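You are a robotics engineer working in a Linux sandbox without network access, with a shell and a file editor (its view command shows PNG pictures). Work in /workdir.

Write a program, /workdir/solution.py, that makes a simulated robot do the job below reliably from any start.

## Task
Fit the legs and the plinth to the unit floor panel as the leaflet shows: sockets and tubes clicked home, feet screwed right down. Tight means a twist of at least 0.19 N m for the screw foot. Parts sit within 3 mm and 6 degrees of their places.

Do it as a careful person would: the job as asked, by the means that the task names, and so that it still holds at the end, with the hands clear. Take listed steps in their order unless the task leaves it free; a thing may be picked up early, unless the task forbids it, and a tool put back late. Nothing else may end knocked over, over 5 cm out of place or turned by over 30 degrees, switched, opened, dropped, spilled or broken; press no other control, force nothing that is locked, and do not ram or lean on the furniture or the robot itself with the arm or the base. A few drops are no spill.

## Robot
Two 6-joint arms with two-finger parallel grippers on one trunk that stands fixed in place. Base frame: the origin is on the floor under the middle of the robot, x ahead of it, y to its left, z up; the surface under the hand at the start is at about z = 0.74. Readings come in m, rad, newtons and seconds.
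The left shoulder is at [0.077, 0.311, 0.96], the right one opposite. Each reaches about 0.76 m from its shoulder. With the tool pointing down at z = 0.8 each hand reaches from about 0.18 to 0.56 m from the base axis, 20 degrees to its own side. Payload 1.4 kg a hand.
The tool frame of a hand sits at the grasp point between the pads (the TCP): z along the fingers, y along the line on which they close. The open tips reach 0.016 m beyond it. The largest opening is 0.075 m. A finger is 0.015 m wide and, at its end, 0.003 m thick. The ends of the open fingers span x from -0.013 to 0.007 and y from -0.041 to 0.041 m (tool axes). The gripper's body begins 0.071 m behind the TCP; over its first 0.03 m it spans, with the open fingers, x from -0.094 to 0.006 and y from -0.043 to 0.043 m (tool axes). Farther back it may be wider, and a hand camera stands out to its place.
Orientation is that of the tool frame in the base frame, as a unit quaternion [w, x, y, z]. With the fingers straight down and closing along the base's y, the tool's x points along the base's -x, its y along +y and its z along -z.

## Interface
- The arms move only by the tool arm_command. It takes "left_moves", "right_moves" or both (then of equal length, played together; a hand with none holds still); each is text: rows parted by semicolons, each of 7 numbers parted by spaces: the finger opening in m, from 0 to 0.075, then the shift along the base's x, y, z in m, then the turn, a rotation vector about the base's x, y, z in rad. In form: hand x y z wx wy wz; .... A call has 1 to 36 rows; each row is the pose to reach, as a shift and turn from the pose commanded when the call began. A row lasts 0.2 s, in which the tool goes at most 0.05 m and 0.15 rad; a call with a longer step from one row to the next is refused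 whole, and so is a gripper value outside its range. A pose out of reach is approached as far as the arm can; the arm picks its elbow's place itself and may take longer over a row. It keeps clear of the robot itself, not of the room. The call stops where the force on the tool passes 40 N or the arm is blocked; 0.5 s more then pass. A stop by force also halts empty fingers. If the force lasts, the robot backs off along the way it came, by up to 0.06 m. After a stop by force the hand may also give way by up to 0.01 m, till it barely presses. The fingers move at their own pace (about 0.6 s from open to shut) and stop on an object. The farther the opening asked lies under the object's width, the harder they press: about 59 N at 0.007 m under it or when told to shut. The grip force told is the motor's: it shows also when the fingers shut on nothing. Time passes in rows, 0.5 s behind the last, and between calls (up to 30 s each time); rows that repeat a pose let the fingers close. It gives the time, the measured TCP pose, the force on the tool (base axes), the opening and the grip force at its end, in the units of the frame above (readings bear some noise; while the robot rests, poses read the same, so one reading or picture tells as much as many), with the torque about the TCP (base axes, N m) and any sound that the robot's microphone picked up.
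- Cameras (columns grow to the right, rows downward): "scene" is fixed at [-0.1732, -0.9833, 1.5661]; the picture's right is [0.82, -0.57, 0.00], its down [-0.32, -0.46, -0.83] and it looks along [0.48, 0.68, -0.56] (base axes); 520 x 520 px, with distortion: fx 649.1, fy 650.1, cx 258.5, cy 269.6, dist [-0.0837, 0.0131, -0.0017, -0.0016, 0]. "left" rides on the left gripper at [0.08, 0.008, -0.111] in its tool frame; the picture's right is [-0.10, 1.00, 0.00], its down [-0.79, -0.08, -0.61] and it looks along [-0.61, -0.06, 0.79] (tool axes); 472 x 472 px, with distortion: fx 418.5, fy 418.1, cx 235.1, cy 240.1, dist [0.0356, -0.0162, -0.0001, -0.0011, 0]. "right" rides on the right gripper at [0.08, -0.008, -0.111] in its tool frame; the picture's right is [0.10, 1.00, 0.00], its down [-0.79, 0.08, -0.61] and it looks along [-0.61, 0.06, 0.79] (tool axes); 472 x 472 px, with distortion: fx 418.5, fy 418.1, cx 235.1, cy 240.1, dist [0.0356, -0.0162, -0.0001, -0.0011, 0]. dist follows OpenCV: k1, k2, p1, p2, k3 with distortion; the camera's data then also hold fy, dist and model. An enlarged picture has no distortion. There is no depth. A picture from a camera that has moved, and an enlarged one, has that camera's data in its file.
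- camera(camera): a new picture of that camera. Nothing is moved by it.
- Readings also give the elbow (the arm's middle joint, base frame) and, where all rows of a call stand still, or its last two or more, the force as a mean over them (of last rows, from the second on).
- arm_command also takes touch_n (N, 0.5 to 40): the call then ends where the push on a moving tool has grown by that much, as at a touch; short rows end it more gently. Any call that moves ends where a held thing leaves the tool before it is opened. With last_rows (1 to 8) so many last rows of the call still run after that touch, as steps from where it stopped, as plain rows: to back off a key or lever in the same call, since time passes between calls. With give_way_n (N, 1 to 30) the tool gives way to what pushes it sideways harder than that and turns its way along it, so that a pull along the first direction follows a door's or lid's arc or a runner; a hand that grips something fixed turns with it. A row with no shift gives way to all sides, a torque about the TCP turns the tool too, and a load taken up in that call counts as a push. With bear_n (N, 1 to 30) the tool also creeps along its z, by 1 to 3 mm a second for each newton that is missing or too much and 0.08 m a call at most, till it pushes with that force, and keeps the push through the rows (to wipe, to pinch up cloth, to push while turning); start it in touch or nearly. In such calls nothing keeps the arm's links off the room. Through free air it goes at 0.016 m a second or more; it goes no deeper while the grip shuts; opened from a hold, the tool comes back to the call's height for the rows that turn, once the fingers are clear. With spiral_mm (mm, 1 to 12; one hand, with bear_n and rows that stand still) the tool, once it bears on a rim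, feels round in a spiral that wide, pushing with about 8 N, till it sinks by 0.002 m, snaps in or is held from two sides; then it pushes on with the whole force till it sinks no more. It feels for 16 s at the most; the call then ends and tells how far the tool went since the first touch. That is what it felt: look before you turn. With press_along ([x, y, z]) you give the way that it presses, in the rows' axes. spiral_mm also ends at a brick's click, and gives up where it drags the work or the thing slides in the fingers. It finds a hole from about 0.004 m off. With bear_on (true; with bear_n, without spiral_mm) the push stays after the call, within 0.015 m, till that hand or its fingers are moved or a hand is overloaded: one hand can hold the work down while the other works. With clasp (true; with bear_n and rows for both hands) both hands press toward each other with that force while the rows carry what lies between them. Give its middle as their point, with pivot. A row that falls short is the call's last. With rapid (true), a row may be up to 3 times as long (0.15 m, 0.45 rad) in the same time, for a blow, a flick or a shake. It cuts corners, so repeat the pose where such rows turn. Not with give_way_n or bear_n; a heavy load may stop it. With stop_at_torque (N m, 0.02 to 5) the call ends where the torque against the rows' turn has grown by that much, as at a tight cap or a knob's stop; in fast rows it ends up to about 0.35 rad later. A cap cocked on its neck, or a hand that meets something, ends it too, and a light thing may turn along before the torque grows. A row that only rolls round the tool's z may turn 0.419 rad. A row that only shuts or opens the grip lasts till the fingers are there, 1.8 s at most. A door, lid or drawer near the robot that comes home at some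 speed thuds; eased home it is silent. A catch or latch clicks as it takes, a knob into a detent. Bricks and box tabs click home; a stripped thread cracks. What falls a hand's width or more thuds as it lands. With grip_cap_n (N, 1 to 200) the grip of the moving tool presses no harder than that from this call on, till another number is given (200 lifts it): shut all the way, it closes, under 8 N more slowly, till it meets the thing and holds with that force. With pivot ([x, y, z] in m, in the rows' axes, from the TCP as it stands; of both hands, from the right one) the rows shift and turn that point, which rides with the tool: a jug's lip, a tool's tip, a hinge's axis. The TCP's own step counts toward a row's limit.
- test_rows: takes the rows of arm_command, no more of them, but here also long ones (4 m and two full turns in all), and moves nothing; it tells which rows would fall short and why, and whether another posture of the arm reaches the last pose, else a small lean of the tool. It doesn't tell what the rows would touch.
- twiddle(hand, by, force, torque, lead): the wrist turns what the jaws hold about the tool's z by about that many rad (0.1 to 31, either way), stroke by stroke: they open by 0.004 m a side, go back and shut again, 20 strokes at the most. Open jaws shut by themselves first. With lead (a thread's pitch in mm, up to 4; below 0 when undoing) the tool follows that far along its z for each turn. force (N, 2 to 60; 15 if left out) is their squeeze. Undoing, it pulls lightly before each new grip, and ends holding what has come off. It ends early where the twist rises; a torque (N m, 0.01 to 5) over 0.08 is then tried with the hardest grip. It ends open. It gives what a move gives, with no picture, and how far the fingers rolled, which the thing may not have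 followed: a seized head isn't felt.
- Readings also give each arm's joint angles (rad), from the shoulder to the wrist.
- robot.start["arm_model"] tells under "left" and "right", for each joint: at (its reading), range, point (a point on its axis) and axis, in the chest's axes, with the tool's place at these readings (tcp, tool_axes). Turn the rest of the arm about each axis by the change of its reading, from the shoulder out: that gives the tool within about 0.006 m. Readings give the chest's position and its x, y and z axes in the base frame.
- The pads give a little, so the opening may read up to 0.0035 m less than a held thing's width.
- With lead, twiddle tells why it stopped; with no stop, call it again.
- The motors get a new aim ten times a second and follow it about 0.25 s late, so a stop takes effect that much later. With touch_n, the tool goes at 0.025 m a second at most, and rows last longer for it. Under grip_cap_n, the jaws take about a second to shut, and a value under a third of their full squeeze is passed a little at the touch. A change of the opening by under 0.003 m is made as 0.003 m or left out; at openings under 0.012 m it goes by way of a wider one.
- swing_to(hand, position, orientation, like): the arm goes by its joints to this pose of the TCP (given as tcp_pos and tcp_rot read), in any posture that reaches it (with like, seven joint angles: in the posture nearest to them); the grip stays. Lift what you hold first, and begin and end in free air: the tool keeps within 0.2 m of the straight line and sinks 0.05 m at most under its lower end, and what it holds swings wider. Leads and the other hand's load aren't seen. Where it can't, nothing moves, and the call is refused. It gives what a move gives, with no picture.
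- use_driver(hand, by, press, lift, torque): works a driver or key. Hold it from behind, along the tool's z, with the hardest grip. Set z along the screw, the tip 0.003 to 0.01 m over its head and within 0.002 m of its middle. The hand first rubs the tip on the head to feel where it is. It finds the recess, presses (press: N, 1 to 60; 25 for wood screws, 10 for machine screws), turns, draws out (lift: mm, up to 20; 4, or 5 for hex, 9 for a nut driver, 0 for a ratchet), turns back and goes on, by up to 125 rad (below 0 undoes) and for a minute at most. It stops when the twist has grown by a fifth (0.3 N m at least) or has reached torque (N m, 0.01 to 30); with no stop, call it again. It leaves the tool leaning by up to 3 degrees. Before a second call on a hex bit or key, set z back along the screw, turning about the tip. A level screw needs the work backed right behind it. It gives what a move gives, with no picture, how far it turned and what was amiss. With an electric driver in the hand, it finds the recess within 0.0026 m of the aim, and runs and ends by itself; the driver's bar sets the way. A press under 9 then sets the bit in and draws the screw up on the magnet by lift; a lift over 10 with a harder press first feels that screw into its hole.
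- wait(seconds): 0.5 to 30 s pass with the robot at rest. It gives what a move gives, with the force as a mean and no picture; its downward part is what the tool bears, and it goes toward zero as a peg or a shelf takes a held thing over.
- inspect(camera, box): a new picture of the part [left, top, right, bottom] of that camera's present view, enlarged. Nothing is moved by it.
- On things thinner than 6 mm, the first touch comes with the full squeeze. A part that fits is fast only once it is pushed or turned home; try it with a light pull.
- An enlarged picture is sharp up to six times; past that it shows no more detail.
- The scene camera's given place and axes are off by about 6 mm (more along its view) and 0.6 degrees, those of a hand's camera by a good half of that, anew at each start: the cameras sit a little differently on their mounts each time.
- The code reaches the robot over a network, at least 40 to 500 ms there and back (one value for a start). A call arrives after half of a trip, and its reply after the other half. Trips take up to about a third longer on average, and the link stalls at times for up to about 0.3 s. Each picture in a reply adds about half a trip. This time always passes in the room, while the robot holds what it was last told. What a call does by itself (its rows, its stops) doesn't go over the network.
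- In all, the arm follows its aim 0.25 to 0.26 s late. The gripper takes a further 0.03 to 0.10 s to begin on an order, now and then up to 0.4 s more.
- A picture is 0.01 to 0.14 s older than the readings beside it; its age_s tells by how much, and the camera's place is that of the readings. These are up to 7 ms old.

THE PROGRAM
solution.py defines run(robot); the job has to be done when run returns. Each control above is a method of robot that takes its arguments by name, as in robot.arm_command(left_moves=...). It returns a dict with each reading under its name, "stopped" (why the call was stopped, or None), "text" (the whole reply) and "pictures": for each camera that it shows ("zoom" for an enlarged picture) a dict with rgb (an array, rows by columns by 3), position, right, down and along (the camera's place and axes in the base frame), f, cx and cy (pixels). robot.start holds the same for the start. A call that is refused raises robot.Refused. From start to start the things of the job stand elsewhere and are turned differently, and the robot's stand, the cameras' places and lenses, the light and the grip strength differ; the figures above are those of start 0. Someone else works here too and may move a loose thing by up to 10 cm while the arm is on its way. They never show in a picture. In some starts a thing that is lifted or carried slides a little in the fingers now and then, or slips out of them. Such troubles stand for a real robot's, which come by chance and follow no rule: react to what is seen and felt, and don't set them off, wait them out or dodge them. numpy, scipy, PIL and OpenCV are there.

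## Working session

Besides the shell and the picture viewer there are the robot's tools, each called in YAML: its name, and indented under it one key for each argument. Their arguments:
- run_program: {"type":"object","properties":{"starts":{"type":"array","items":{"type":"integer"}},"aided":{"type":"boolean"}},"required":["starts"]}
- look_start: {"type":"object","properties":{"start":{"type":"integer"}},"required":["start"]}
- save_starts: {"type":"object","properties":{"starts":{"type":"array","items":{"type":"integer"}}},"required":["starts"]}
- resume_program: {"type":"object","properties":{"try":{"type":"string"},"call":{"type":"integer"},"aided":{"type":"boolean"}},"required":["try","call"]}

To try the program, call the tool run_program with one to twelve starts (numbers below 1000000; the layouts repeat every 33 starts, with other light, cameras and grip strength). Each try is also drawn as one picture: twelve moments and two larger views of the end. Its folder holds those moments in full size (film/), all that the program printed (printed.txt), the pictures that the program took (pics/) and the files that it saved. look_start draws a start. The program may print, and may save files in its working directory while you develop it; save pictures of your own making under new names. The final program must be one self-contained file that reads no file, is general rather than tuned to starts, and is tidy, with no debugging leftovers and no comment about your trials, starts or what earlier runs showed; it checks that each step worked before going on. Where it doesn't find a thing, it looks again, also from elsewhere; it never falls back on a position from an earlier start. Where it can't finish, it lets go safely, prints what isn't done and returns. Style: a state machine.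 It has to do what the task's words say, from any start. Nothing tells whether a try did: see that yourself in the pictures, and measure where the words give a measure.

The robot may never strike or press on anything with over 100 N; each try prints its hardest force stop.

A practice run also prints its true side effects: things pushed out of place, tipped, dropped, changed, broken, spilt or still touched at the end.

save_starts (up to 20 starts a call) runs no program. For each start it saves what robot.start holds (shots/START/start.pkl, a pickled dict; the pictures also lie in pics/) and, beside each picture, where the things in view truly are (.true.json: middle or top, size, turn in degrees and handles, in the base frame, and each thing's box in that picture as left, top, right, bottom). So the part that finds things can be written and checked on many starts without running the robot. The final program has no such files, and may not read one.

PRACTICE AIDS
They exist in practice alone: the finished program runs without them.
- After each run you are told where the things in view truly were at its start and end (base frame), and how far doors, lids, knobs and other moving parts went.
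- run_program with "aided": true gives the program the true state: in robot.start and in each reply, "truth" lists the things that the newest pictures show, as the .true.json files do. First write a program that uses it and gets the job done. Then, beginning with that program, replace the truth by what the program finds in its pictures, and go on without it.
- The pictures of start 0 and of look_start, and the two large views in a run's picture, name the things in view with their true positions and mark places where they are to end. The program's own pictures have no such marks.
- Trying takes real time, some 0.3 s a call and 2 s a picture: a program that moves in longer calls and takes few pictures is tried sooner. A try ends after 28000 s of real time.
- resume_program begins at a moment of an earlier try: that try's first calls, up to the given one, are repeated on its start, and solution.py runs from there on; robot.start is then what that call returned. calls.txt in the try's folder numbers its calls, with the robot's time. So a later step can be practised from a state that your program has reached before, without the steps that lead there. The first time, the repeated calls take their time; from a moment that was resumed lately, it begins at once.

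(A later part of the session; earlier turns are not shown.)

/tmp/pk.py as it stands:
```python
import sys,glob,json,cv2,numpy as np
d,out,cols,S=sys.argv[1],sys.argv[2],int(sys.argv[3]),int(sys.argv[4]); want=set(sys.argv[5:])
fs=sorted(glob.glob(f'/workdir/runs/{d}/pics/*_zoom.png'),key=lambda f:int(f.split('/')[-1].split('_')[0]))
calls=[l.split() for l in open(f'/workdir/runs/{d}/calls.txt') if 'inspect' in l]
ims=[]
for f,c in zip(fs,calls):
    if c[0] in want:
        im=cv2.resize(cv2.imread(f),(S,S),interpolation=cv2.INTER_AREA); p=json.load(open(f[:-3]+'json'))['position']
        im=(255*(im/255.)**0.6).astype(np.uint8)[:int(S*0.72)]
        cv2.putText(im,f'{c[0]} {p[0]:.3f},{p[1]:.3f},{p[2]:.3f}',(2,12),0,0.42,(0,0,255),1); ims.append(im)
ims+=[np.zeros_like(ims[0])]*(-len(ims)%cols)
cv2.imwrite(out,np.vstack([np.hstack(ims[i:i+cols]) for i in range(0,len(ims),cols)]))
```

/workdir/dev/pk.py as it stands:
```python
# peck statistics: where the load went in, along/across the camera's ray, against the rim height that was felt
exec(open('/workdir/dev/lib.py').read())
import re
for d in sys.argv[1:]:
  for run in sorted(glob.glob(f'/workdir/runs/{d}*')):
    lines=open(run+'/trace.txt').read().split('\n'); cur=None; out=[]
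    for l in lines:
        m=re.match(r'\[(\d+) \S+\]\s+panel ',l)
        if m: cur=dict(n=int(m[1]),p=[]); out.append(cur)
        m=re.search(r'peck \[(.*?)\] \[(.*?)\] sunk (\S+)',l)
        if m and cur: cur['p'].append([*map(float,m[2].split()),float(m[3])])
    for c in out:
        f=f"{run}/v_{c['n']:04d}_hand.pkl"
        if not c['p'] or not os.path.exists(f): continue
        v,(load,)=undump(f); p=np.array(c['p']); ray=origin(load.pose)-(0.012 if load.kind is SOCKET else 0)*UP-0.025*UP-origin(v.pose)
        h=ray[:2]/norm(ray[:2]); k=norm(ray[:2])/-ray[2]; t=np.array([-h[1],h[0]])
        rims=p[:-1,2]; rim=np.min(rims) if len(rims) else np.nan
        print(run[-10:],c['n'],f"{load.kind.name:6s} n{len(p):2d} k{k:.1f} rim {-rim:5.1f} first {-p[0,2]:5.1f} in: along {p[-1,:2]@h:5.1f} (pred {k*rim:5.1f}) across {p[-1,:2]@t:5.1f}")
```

View /tmp/a.png

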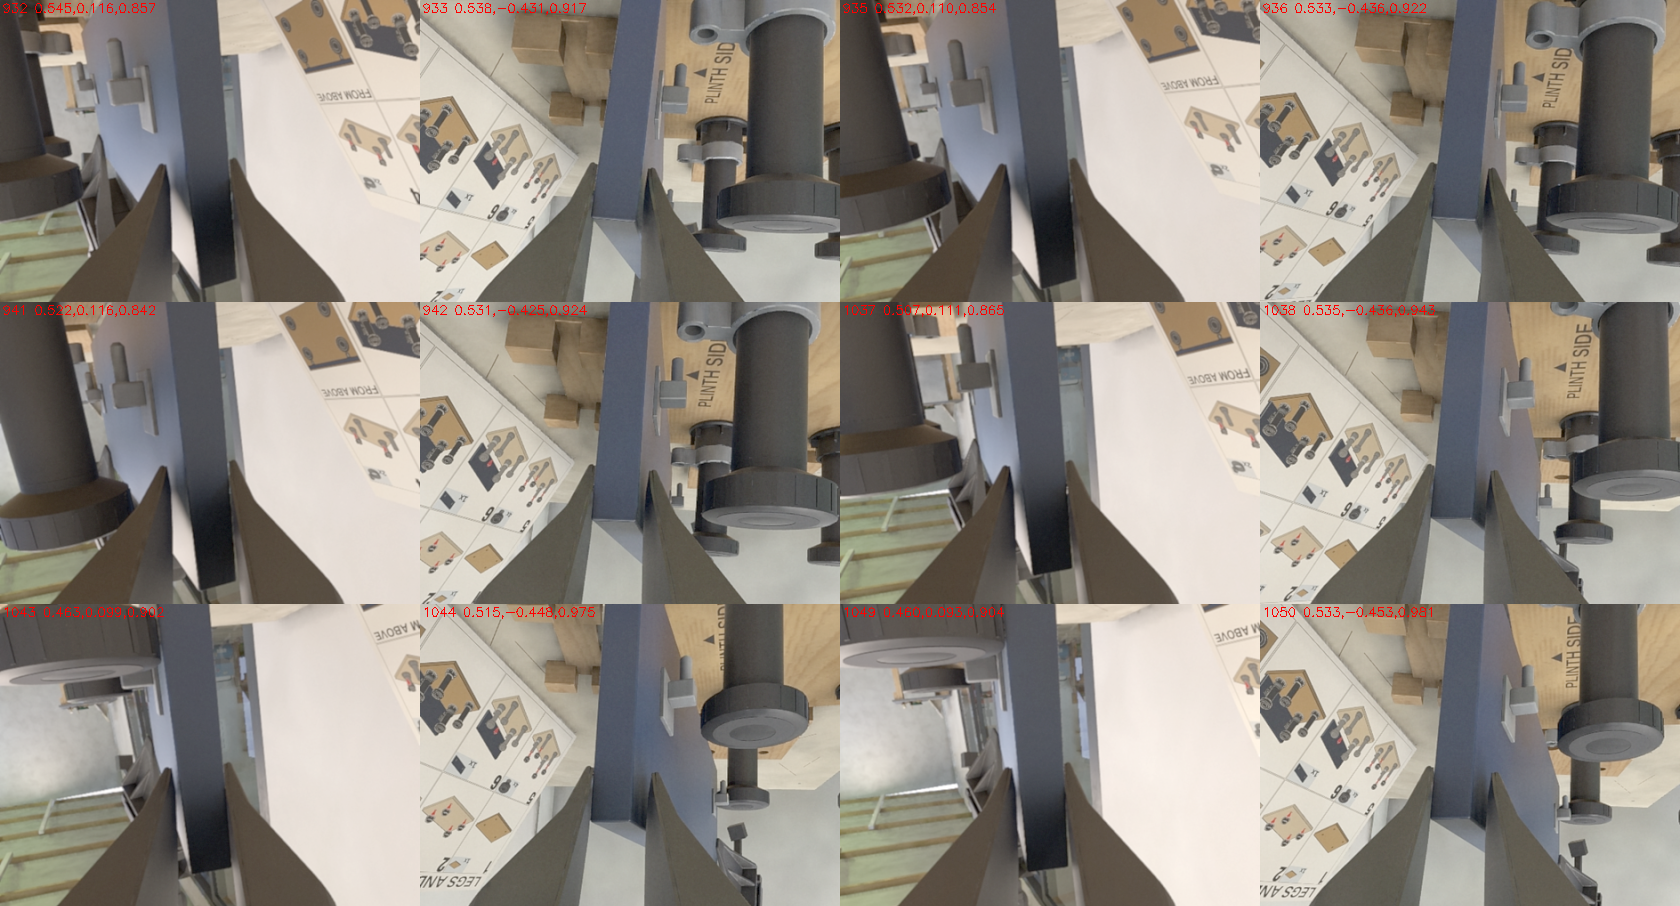

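```bash
cd /workdir && cat src/40_vision.py | sed -n 1,215p; cat dev/lib.py; cat src/20_arm.py
```

```text
# ---------------------------------------------------------------- pictures

FINGER = np.array([(0.005, 0.0, 0.0165), (-0.011, 0.0, 0.0165), (0.005, 0.004, 0.0165), (-0.011, 0.004, 0.0165),
                   (0.008, 0.0, -0.071), (-0.066, 0.0, -0.071), (0.008, 0.028, -0.071), (-0.066, 0.028, -0.071)])
PALM = Piece((-94, 10), (-70, 70), (-101, -62)).corners


class View:
    """An undistorted picture with its camera's true pose; for a hand camera also what the hand hides."""

    def __init__(self, picture, arm=None, cast=0.3):
        self.rgb = cv2.GaussianBlur(np.ascontiguousarray(picture["rgb"][..., :3]), (0, 0), 0.7)
        self.focal, self.centre = picture["f"], np.array([picture["cx"], picture["cy"]])
        self.size = np.array(self.rgb.shape[1::-1])
        self.white = np.percentile(self.rgb[::4, ::4, :2].mean(-1), 90)
        self.pose, self.arm, self.cast = camera_pose(picture), arm, cast
        if arm:
            self.read = arm.solve(self.pose @ inverse(arm.given_mount))[0]
            self.lag, self.width = arm.lag.copy(), arm.width
            self.aim()

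    def aim(self):
        self.tool = self.arm.forward(self.arm.true(self.read, self.lag))
        self.pose = self.tool @ self.arm.mount

    def project(self, points):
        seen = (points - origin(self.pose)) @ self.pose[:3, :3]
        return self.centre + self.focal * seen[..., :2] / np.maximum(seen[..., 2:], 0.01)

    def sample(self, pixels, image=None, outside=0):
        image, pixels = self.rgb if image is None else image, pixels.astype(np.float32)
        return cv2.remap(image, pixels[..., 0], pixels[..., 1], cv2.INTER_LINEAR, borderValue=outside)

    def tones(self, rgb):
        """Brightness (the table has about 1) and warmth (the table has about 0, wood 0.45) of colours.

        A colour whose red is overexposed does not count as cold.
        """
        red, green, blue = np.moveaxis(rgb.astype(np.float32), -1, 0)
        warmth = np.log((red + 3) / (blue + 3)) - self.cast
        return (red + green) / (2 * self.white), np.maximum(warmth, 0.03 * np.minimum(red - 250, 0))

    def evidence(self, rgb, tone):
        """From 1 for colours of that tone to -1 for others."""
        light, warmth = self.tones(rgb)
        if tone == "navy":
            return np.clip(np.minimum(8 * (-0.42 - warmth), 8 * (0.6 - light)), -1, 1)
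        if tone == "black":
            return np.clip(np.minimum(8 * (0.47 - light), 10 * np.minimum(0.2 - warmth, warmth + 0.5)), -1, 1)
        table = np.median(np.append(warmth[(light > 0.6) & (np.abs(warmth) < 0.2)], 0))
        return np.clip(np.minimum(20 * np.minimum(table - 0.07 - warmth, warmth + 0.55), 10 * (light - 0.3)), -1, 1)

    def paint(self, mask, corners):
        hull = cv2.convexHull(np.clip(self.project(corners), -2e4, 2e4).astype(np.float32))
        cv2.fillConvexPoly(mask, np.round(hull * 16).astype(np.int32), 255, shift=4)

    def silhouette(self, things):
        mask = np.zeros(self.rgb.shape[:2], np.uint8)
        for thing in things:
            if (thing.middle - origin(self.pose)) @ axis_of(self.pose, "z") > 0.03:
                for piece in thing.kind.pieces:
                    self.paint(mask, place(thing.pose, piece.corners))
        return mask

    def hidden(self, things=(), margin=4, width=None):
        """Where the hand, with its fingers as they are or so far apart, or one of the things, covers the picture."""
        mask = self.silhouette(things)
        if self.arm:
            finger = FINGER + (0, (width or self.width) / 2, 0)
            for corners in (finger, finger * (1, -1, 1), PALM):
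                self.paint(mask, place(self.tool, corners))
        return cv2.dilate(mask, np.ones((2 * margin + 1,) * 2, np.uint8))

    def would_show(self, pose, points, things):
        """Which points a picture like this one would show from another camera pose, with the things in the way."""
        pixels = self.project(place(self.pose @ inverse(pose), points))
        free = self.sample(pixels[None], self.hidden((), 12, self.arm.span), 255)[0] == 0
        free &= np.all((pixels > 15) & (pixels < self.size - 15), 1)
        lines = points[free, None] + np.linspace(0.05, 0.6, 24)[:, None] * (origin(pose) - points[free, None])
        for thing in things:
            local = place(inverse(thing.pose), lines.reshape(-1, 3)).reshape(lines.shape)
            clear = np.min([piece.distance(local) for piece in thing.kind.pieces], 0).min(1) > 0.008
            free[free], lines = clear, lines[clear]
        return free

    def outline(self, kind, pose, spacing=4):
        """Points (thing's frame) on the silhouette, their outward normals in the picture, and the edges' tones."""
        if kind.tone == "wood":
            return self.board_outline(kind, pose)
        if len(kind.looks) > 1:
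            lines = [self.outline(part, pose) for part in kind.looks] + [self.folds(kind.pieces[0], pose)]
            return [np.concatenate(column) for column in zip(*lines)]
        points, normals = [], []
        for piece in kind.pieces:
            pixels = self.project(place(pose, piece.corners))
            ring = cv2.convexHull(pixels.astype(np.float32), clockwise=False, returnPoints=False)[:, 0]
            ring = np.append(ring, ring[0])
            sides = np.diff(pixels[ring], axis=0)
            run = np.append(0, np.cumsum(norm(sides)))
            marks = np.arange(spacing / 2, run[-1], max(spacing, run[-1] / 160))
            points.append(np.array([np.interp(marks, run, column) for column in piece.corners[ring].T]).T)
            sides = sides[np.searchsorted(run, marks) - 1]
            normals.append(sides[:, ::-1] * (1, -1) / norm(sides)[:, None])
        points, normals = np.vstack(points), np.vstack(normals)
        beside = self.project(place(pose, points)) + 2.5 * normals
        free = self.sample(beside[None], self.silhouette([Thing(kind, pose)]), 255)[0] == 0
        return points[free], normals[free], np.full(free.sum(), kind.tone)

    def folds(self, box, pose):
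        """The same for the upright edge between two faces of a box, if both are in sight."""
        eye = place(inverse(pose), origin(self.pose)[None])[0] - box.centre
        count = 40 * np.all(np.abs(eye[:2]) > box.half[:2] + 0.02)
        points = box.centre + box.half * (np.sign(eye) * (1, 1, 0) + np.outer(np.linspace(-0.95, 0.95, count), UP))
        along = self.project(place(pose, points + 1e-3 * UP)) - self.project(place(pose, points))
        return points, unit(along[:, ::-1] * (1, -1)), np.full(count, "fold")

    def board_outline(self, kind, pose):
        """The top edges of a wooden board, and the rims of the panel's holes."""
        half, eye = kind.pieces[0].half, place(inverse(pose), origin(self.pose)[None])[0]
        points, along, outward, tones = [], [], [], []
        for axis, sign in itertools.product((0, 1), (1, -1)):
            out, run = sign * np.eye(3)[axis], np.eye(3)[1 - axis]
            beyond = eye @ out - half[axis]
            banded = kind is PANEL and out[1] > 0
            if banded or not 0 < beyond < 0.03:
                points += list(out * half + np.linspace(-0.96, 0.96, 40)[:, None] * run * half)
                along, outward = along + [run] * 40, outward + [out] * 40
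                tones += ["crease" if banded or beyond > 0 else "wood"] * 40
        for hole, angle in itertools.product(HOLES if kind is PANEL else (), np.arange(20) * np.pi / 10):
            spoke = np.array([np.cos(angle), np.sin(angle), 0])
            points.append(hole + HOLE_RADIUS * spoke)
            along, outward, tones = along + [np.cross(UP, spoke)], outward + [-spoke], tones + ["hole"]
        points = np.array(points)
        pixels, ahead, outside = (self.project(place(pose, points + 1e-4 * np.array(step))) for step in (0, along, outward))
        normals = (ahead - pixels)[:, ::-1] * (1, -1)
        normals *= (np.sign(np.sum((outside - pixels) * normals, 1)) / (norm(normals) + 1e-12))[:, None]
        return points, normals, np.array(tones)

    def edges(self, pixels, normals, tones, reach, hidden):
        """How far along each normal an edge of that tone lies, and whether there is one within reach."""
        pitch = max(0.5, reach / 20)
        steps = pitch * np.arange(-int(reach / pitch) - 7, int(reach / pitch) + 8)
        lines = pixels[:, None] + steps[:, None] * normals[:, None]
        light, warmth = self.tones(self.sample(lines))
        covered = self.sample(lines, hidden, 255) > 0
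        tint = light * (1 - np.exp(-warmth))
        light_in, warm_in, light_out, warm_out = light[:, :-12], warmth[:, :-12], light[:, 12:], warmth[:, 12:]
        dark_in, navy_out = (light_in < 0.5) & (warm_in < 0.15), (warm_out < warm_in - 0.2) & (warm_out < -0.4)
        styles = [(["black"], -light / 0.04, dark_in & (light_out > 1.3 * light_in)),
                  (["black"], tint / 0.06, dark_in & (warm_in > -0.5) & navy_out),
                  (["wood"], tint / 0.04, (warm_in > 0.25) & (warm_out < warm_in - 0.15) & (light_out > 0.4)),
                  (["crease", "hole"] if reach <= 8 else ["crease"], light / 0.05, warm_in > 0.25),
                  (["grey"], -tint / 0.015, (warm_in < -0.07) & (warm_in > -0.55) & (warm_out > warm_in + 0.07)),
                  (["grey"], light / 0.04, (warm_in < 0) & (warm_out < warm_in - 0.08) & (warm_out < -0.3)),
                  (["navy"], -light / 0.05, (warm_in < -0.1) & (light_in < 0.6)
                   & ((warm_out > warm_in + 0.12) | (light_out > 1.5 * light_in + 0.1))),
                  (["navy"], -warmth / 0.12, (warm_in < -0.25) & (warm_out > warm_in + 0.2) & (light_out < light_in + 0.1))]
        for sign in (1, -1):
            shade = sign * np.log(light + 0.05) / 0.1
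            styles += [(["pale"], shade, (warm_in < 0.1) & (warm_in > -0.5)), (["fold"], shade, np.maximum(warm_in, warm_out) < 0.1)]
        score = np.zeros(light_in.shape)
        for names, signal, likely in styles:
            score = np.maximum(score, (signal[:, 4:-8] - signal[:, 8:-4]) * likely * np.isin(tones, names)[:, None])
        score[covered[:, :-12] | covered[:, 12:] | covered[:, 6:-6]] = 0
        steps, rows = steps[6:-6], np.arange(len(pixels))
        best = np.argmax(score * np.exp(-0.5 * (steps / reach) ** 2), 1).clip(1, len(steps) - 2)
        before, peak, after = score[rows, best - 1], score[rows, best], score[rows, best + 1]
        fine = np.clip(0.5 * (before - after) / np.minimum(before - 2 * peak + after, -1e-9), -1, 1)
        offsets = steps[best] + pitch * fine
        return offsets, (peak > 1) & (np.abs(offsets) < reach), ~covered[:, len(steps) // 2 + 6]


class Fit:
    """The pose at which a thing's outline lies on the edges in some views.

    spread: how far the start pose may be off, as shifts along and turns about the base's axes at the pivot.
    share: how much of the outline in sight lies on edges. doubt: the covariance of the pivot's place.
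    """

    def __init__(self, views, kind, start, spread, reaches=(12, 6, 3, 2), others=(), pivot=None):
        pivot = Thing(kind, start).middle if pivot is None else pivot
        spread, twist = np.array(spread, float), np.zeros(6)
        masks = [view.hidden(others) for view in views]
        self.pose, self.matched, self.share, self.information = start, 0, 0.0, np.zeros((6, 6))
        for reach in reaches:
            slopes, misses, shown = [np.zeros((0, 6))], [np.zeros(0)], 0
            for view, mask in zip(views, masks):
                points, normals, tones = view.outline(kind, self.pose)
                if len(points):
                    points = place(self.pose, points)
                    offsets, found, visible = view.edges(view.project(points), normals, tones, reach, mask)
                    slopes.append(self.slopes(view, points, normals, pivot + twist[:3])[found])
                    misses.append(offsets[found])
                    shown += visible.sum()
            slopes, misses, step = np.vstack(slopes) * spread, np.concatenate(misses), np.zeros(6)
            scale = 0.3 + reach / 6
            for _ in range(4):
                weights = 0.25 / (scale ** 2 + (misses - slopes @ step) ** 2)
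                normal = slopes.T @ (slopes * weights[:, None])
                step = np.linalg.solve(normal + np.eye(6), slopes.T @ (weights * misses) - twist / (spread + 1e-12))
            self.pose = twisted(self.pose, step * spread, pivot + twist[:3])
            twist += step * spread
            self.matched = int(np.sum(np.abs(misses - slopes @ step) < 1.2))
            self.share, self.shown = self.matched / max(shown, 20), shown
            self.information = normal / (np.outer(spread, spread) + 1e-24)
            self.doubt = (np.linalg.inv(normal + np.eye(6)) * np.outer(spread, spread))[:3, :3]

    @staticmethod
    def slopes(view, points, normals, pivot):
        """How far the points move along their normals in the picture, for each part of a twist."""
        seen = (points - origin(view.pose)) @ view.pose[:3, :3]
        push = np.c_[normals, -np.sum(normals * seen[:, :2], 1) / seen[:, 2]] * view.focal / seen[:, 2:]
        push = push @ view.pose[:3, :3].T
        return np.c_[push, np.cross(points - pivot, push)]

import glob
for _f in sorted(glob.glob('/workdir/src/*.py'))+['/workdir/dev/harness.py']: exec(compile(open(_f).read(),_f,'exec'))
def overlay(view,things,scale=1.0,colour=(0,255,0),hand=False,im=None):
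    if im is None: im=cv2.resize(view.rgb[:,:,::-1],None,fx=scale,fy=scale,interpolation=cv2.INTER_CUBIC).copy()
    for t in things:
        if t.kind.tone is None or (t.middle-origin(view.pose))@axis_of(view.pose,'z')<.03: continue
        X,n,_=view.outline(t.kind,t.pose)
        if len(X):
            for u in (view.project(place(t.pose,X))+.5)*scale-.5:
                if np.abs(u).max()<5000: cv2.circle(im,tuple(np.round(u*4).astype(int).tolist()),3,colour,-1,cv2.LINE_AA,2)
    if hand:
        for c in cv2.findContours(view.hidden(margin=0),cv2.RETR_LIST,cv2.CHAIN_APPROX_SIMPLE)[0]: cv2.polylines(im,[((c+.5)*scale).astype(np.int32)],True,(0,0,255),1)
    return im
def sheet(ims,cols=4,out='/tmp/a.png'):
    h,w=ims[0].shape[:2]; ims=[cv2.resize(i,(w,h),interpolation=cv2.INTER_AREA) for i in ims]; ims+=[np.zeros_like(ims[0])]*(-len(ims)%cols)
    cv2.imwrite(out,np.vstack([np.hstack(ims[i:i+cols]) for i in range(0,len(ims),cols)]))
# ---------------------------------------------------------------- the arms

SHOULDER = np.array([0.06, 0.3, 0.96])
UPPER_ARM = 0.264
FOREARM = np.array([0.245, 0.06])
WRIST = 0.074
HAND = shift(0.1663, 0, -0.044) @ spin("y", np.pi / 2)
LOWEST = np.array([-2.0, -1.0, -1.5, -1.536, -1.536, -2.059])
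HIGHEST = np.array([2.0, 2.0, 1.45, 1.536, 1.536, 2.059])
STIFFNESS = np.array([80.0, 80.0, 80.0, 10.0, 10.0, 10.0])
OPEN = 0.075


class Arm:
    """Kinematics of one arm, and the gap between its readings, its commands and where it truly is.

    The links lie off the readings by an offset, by sag under their weight and by play in the gears.
    aim is the command that stands. The readings trail it by a droop and by up to a dead band; lag says how much of
    that (-1 to 1) is taken up, and more is a push on something. push is the force and torque that the tool is to
    put on what it touches. failures are the tool poses at which a grip came to nothing.
    """

    GEAR_PLAY = np.array([0.14, 0.09, 0.03, 0.0, 0.07, 0.02]) * DEG
    FRICTION = np.array([0.38, 0.3, 0.55, 0.68, 0.72, 0.74]) * DEG
    LOAD_FRICTION = np.array([0, 0.125, 0.08, 0.45, 0.8, 0]) * DEG
    DROOP_GAIN = np.array([0.05, 0.35, 0.45, 0.5, 0.15, 0.1])

    def __init__(self, name, start):
        self.name = name
        self.side = 1 if name == "left" else -1
        self.base = SHOULDER * (1, self.side, 1)
        self.offset, self.droop, self.stiction = np.zeros(6), np.zeros(6), np.ones(6)
        self.flex = np.array([0.05, 0.05, 0.05, 1.0, 0.7, 0.7]) * DEG
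        self.opening = OPEN
        self.load, self.held_width = None, 0.0
        self.push, self.failures = None, []
        self.note(start)
        self.aim, self.unsure = self.read, np.full(6, 0.1)
        self.given_mount = inverse(self.forward(self.read)) @ camera_pose(start["pictures"][name])
        self.mount = self.given_mount

    def note(self, reply):
        """Takes the readings. After a stop the robot commands about the pose it has got to."""
        q = reply[self.name + "_joint angles"]
        self.read = np.array([-self.side * q[0], q[1], q[3] - np.pi / 2, q[4],
                              self.side * (q[5] - np.pi / 2), -self.side * q[6]])
        self.force = np.array(reply[self.name + "_force"])
        self.torque = np.array(reply[self.name + "_ft_torque"])
        self.width = reply[self.name + "_gripper_width"]
        if reply.get("stopped") or "out of reach" in reply.get("text", ""):
            self.unsure = np.full(6, 0.8)
        if reply.get("stopped"):
            self.aim = self.read

    def links(self, joints):
        """The frames behind each joint, and the tool's."""
        q = np.moveaxis(joints, -1, 0)
        steps = [shift(*self.base) @ spin("z", q[0]), shift(0.02) @ spin("y", q[1]),
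                 shift(z=UPPER_ARM) @ spin("y", q[2]), shift(FOREARM[0], 0, FOREARM[1]) @ spin("y", q[3]),
                 shift(WRIST) @ spin("z", q[4]), spin("x", q[5]), HAND]
        return list(itertools.accumulate(steps, np.matmul))

    def forward(self, joints):
        return self.links(joints)[-1]

    def solve(self, tool):
        """Joint angles for tool poses, and how far (rad) they keep from all limits; below 0: out of reach."""
        wrist = tool @ inverse(HAND)
        x, y, z = np.moveaxis(origin(wrist) - self.base, -1, 0)
        swing = np.arctan2(y, x)
        m = spin("z", -swing) @ wrist
        pitch = np.arctan2(-m[..., 2, 0], m[..., 0, 0])
        pitch = np.where(pitch < -2, pitch + 2 * np.pi, pitch)
        out, rise = np.hypot(x, y) - 0.02 - WRIST * np.cos(pitch), z + WRIST * np.sin(pitch)
        span, fore = np.hypot(out, rise), norm(FOREARM)
        at_shoulder = np.arccos(np.clip((UPPER_ARM ** 2 + span ** 2 - fore ** 2) / (2 * UPPER_ARM * span), -1, 1))
        at_wrist = np.arccos(np.clip((fore ** 2 + span ** 2 - UPPER_ARM ** 2) / (2 * fore * span), -1, 1))
        shoulder = np.pi / 2 - np.arctan2(rise, out) - at_shoulder
        slope = np.arctan2(FOREARM[1], FOREARM[0]) - np.arctan2(rise, out) + at_wrist
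        joints = np.stack([swing, shoulder, slope - shoulder, pitch - slope, np.arcsin(np.clip(m[..., 1, 0], -1, 1)),
                           np.arctan2(-m[..., 1, 2], m[..., 1, 1])], -1)
        read = joints - self.offset
        room = np.minimum(read - LOWEST, HIGHEST - read).min(-1)
        room = np.minimum(room, 1.4 - np.abs(joints[..., 4]))
        return joints, np.minimum(room, 8 * (UPPER_ARM + fore - span))

    def gravity(self, joints):
        links = self.links(joints)
        weights = [(origin(links[2]), 1.15), (origin(links[3]), 0.75), (origin(links[4]), 0.55),
                   (origin(links[5]) + 0.06 * axis_of(links[5], "x"), 0.7)]
        moments = [sum(np.sum(axis_of(links[j], axis) * np.cross(at - origin(links[j]), -9.81 * mass * UP), -1)
                       for at, mass in weights[min(max(j - 1, 0), 3):]) for j, axis in enumerate("zyyyzx")]
        return np.stack(moments, -1)

    def moments(self, joints, push):
        """The joint torques that make the tool push with a force and a torque."""
        links = self.links(joints)
        return np.stack([np.sum(axis_of(link, axis) * (np.cross(origin(links[-1]) - origin(link), push[:3]) + push[3:]), -1)
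                         for link, axis in zip(links, "zyyyzx")], -1)

    def bias(self, joints):
        return self.offset + self.flex * self.gravity(joints)

    def band(self, joints):
        return self.stiction * (self.FRICTION + self.LOAD_FRICTION * np.abs(self.gravity(joints)))

    def slack(self, lag):
        return -self.GEAR_PLAY * np.clip(lag, -1, 1)

    def true(self, read, lag):
        strain = self.flex * STIFFNESS * self.band(read) * (lag - np.clip(lag, -1.3, 1.3))
        return read + self.bias(read + self.offset) + self.slack(lag) - strain

    @property
    def joints(self):
        return self.true(self.read, self.lag)

    @property
    def tool(self):
        return self.forward(self.joints)

    @property
    def lag(self):
        return (self.aim - self.read - self.droop) / self.band(self.read)

    @property
    def vagueness(self):
        """How much coarser the tool is placed because the arm is nearly stretched."""
        return 0.003 * np.clip((-0.6 - self.read[2]) / 0.25, 0, 1)

    @property
    def span(self):
        """How far the fingers will be apart."""
        return self.width if self.load else self.opening

    def aims(self, path):
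        """Commands that take the links along a path of true joint angles, and the lag at each."""
        joints = np.vstack([self.joints, path])
        wanted = joints - self.bias(joints)
        lags = [np.clip(self.lag, -1.3, 1.3)]
        for step in np.diff(wanted, axis=0):
            lags.append(np.clip(lags[-1] + step / (0.08 * DEG), np.minimum(lags[-1], -1), np.maximum(lags[-1], 1)))
        lags = np.array(lags)
        aims = wanted - self.slack(lags) + lags * self.band(wanted) + self.droop
        if self.push is not None:
            aims += (1 / STIFFNESS + self.flex) * self.moments(joints, self.push)
        return np.vstack([self.aim, np.clip(aims[1:], LOWEST + 0.004, HIGHEST - 0.004)]), lags

    def observe(self, reply, aim, lag):
        """Takes the readings after a command, and learns from the joints that it dragged through free air."""
        before, self.aim = self.read, aim
        self.note(reply)
        if reply["stopped"]:
            return
        dragged = (np.abs(self.read - before) > 0.3 * DEG) & (np.abs(lag) > 0.95) & (self.push is None)
        miss = dragged * (self.lag - np.sign(lag))
        if np.abs(miss).max() > 2.5:
            self.unsure = np.full(6, 0.8)
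        self.aim = aim - self.unsure * miss * self.band(self.read)
        miss = (1 - self.unsure) * np.clip(miss, -1, 1)
        self.droop = self.droop + self.DROOP_GAIN * miss * self.band(self.read)
        self.stiction = self.stiction * (1 + 0.05 * miss * np.sign(lag))
        self.unsure = np.maximum(self.unsure / (1 + dragged * self.unsure), 0.04)


def drive(robot, paths, hold=2, **options):
    """Sends arms along paths of true joint angles (of equal length) and returns the last reply."""
    plans = {arm: np.hstack(arm.aims(np.atleast_2d(path))) for arm, path in paths.items()}
    needs = []
    for arm, plan in plans.items():
        tools = arm.forward(plan[:, :6])
        steps = between(tools[:-1], tools[1:])
        needs += [norm(steps[:, :3]) / 0.045, norm(steps[:, 3:]) / 0.135]
    counts = np.max(needs, 0).astype(int) + 1
    ticks = np.concatenate([[0]] + [k + np.arange(1, n + 1) / n for k, n in enumerate(counts)] + [[len(counts)] * hold])
    plans = {arm: rows_at(plan, ticks) for arm, plan in plans.items()}
    for first in range(0, len(ticks) - 1, 36):
        tools = {arm: arm.forward(plan[first:first + 37, :6]) for arm, plan in plans.items()}
        reply = robot.arm_command(**{arm.name + "_moves": as_rows(arm.opening, between(poses[0], poses[1:]))
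                                     for arm, poses in tools.items()}, **options)
        for arm, plan in plans.items():
            arm.observe(reply, *np.split(rows_at(plan, first + rows_done(reply, arm, tools[arm])), 2))
        if reply["stopped"] or "out of reach" in reply["text"]:
            return dict(reply, stopped=reply["stopped"] or "out of reach")
    return reply


def rows_at(table, indices):
    """The table's rows at indices that need not be whole."""
    return np.array([np.interp(indices, np.arange(len(table)), column) for column in table.T]).T


def rows_done(reply, arm, tools):
    """How far through the tool poses the arm's command has got. A row that falls short is the last, and counts in part."""
    short = re.search(r"(\w+) hand out of reach.*?row (\d+):.*?short by ([\d.]+) m", reply["text"])
    if not short:
        return len(tools) - 1
    row = int(short[2])
    return row - (short[1] == arm.name) * min(float(short[3]) / (norm(origin(tools[row] - tools[row - 1])) + 1e-6), 1)


def as_rows(opening, twists):
    return "; ".join(" ".join(f"{value:.5f}" for value in (opening, *twist)) for twist in twists)


def camera_pose(picture):
    pose = shift(*picture["position"])
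    pose[:3, :3] = Rotation.from_matrix(np.c_[picture["right"], picture["down"], picture["along"]]).as_matrix()
    return pose
```

```bash
cd /workdir && python3 /tmp/pk.py 066_start403 /tmp/b.png 4 420 928 929 933 934 939 940 1064 1067 1071 1076 1086 1087 1092 1093 1098 1099 1196 1197 1201 1202
```

```text
(no output)
```

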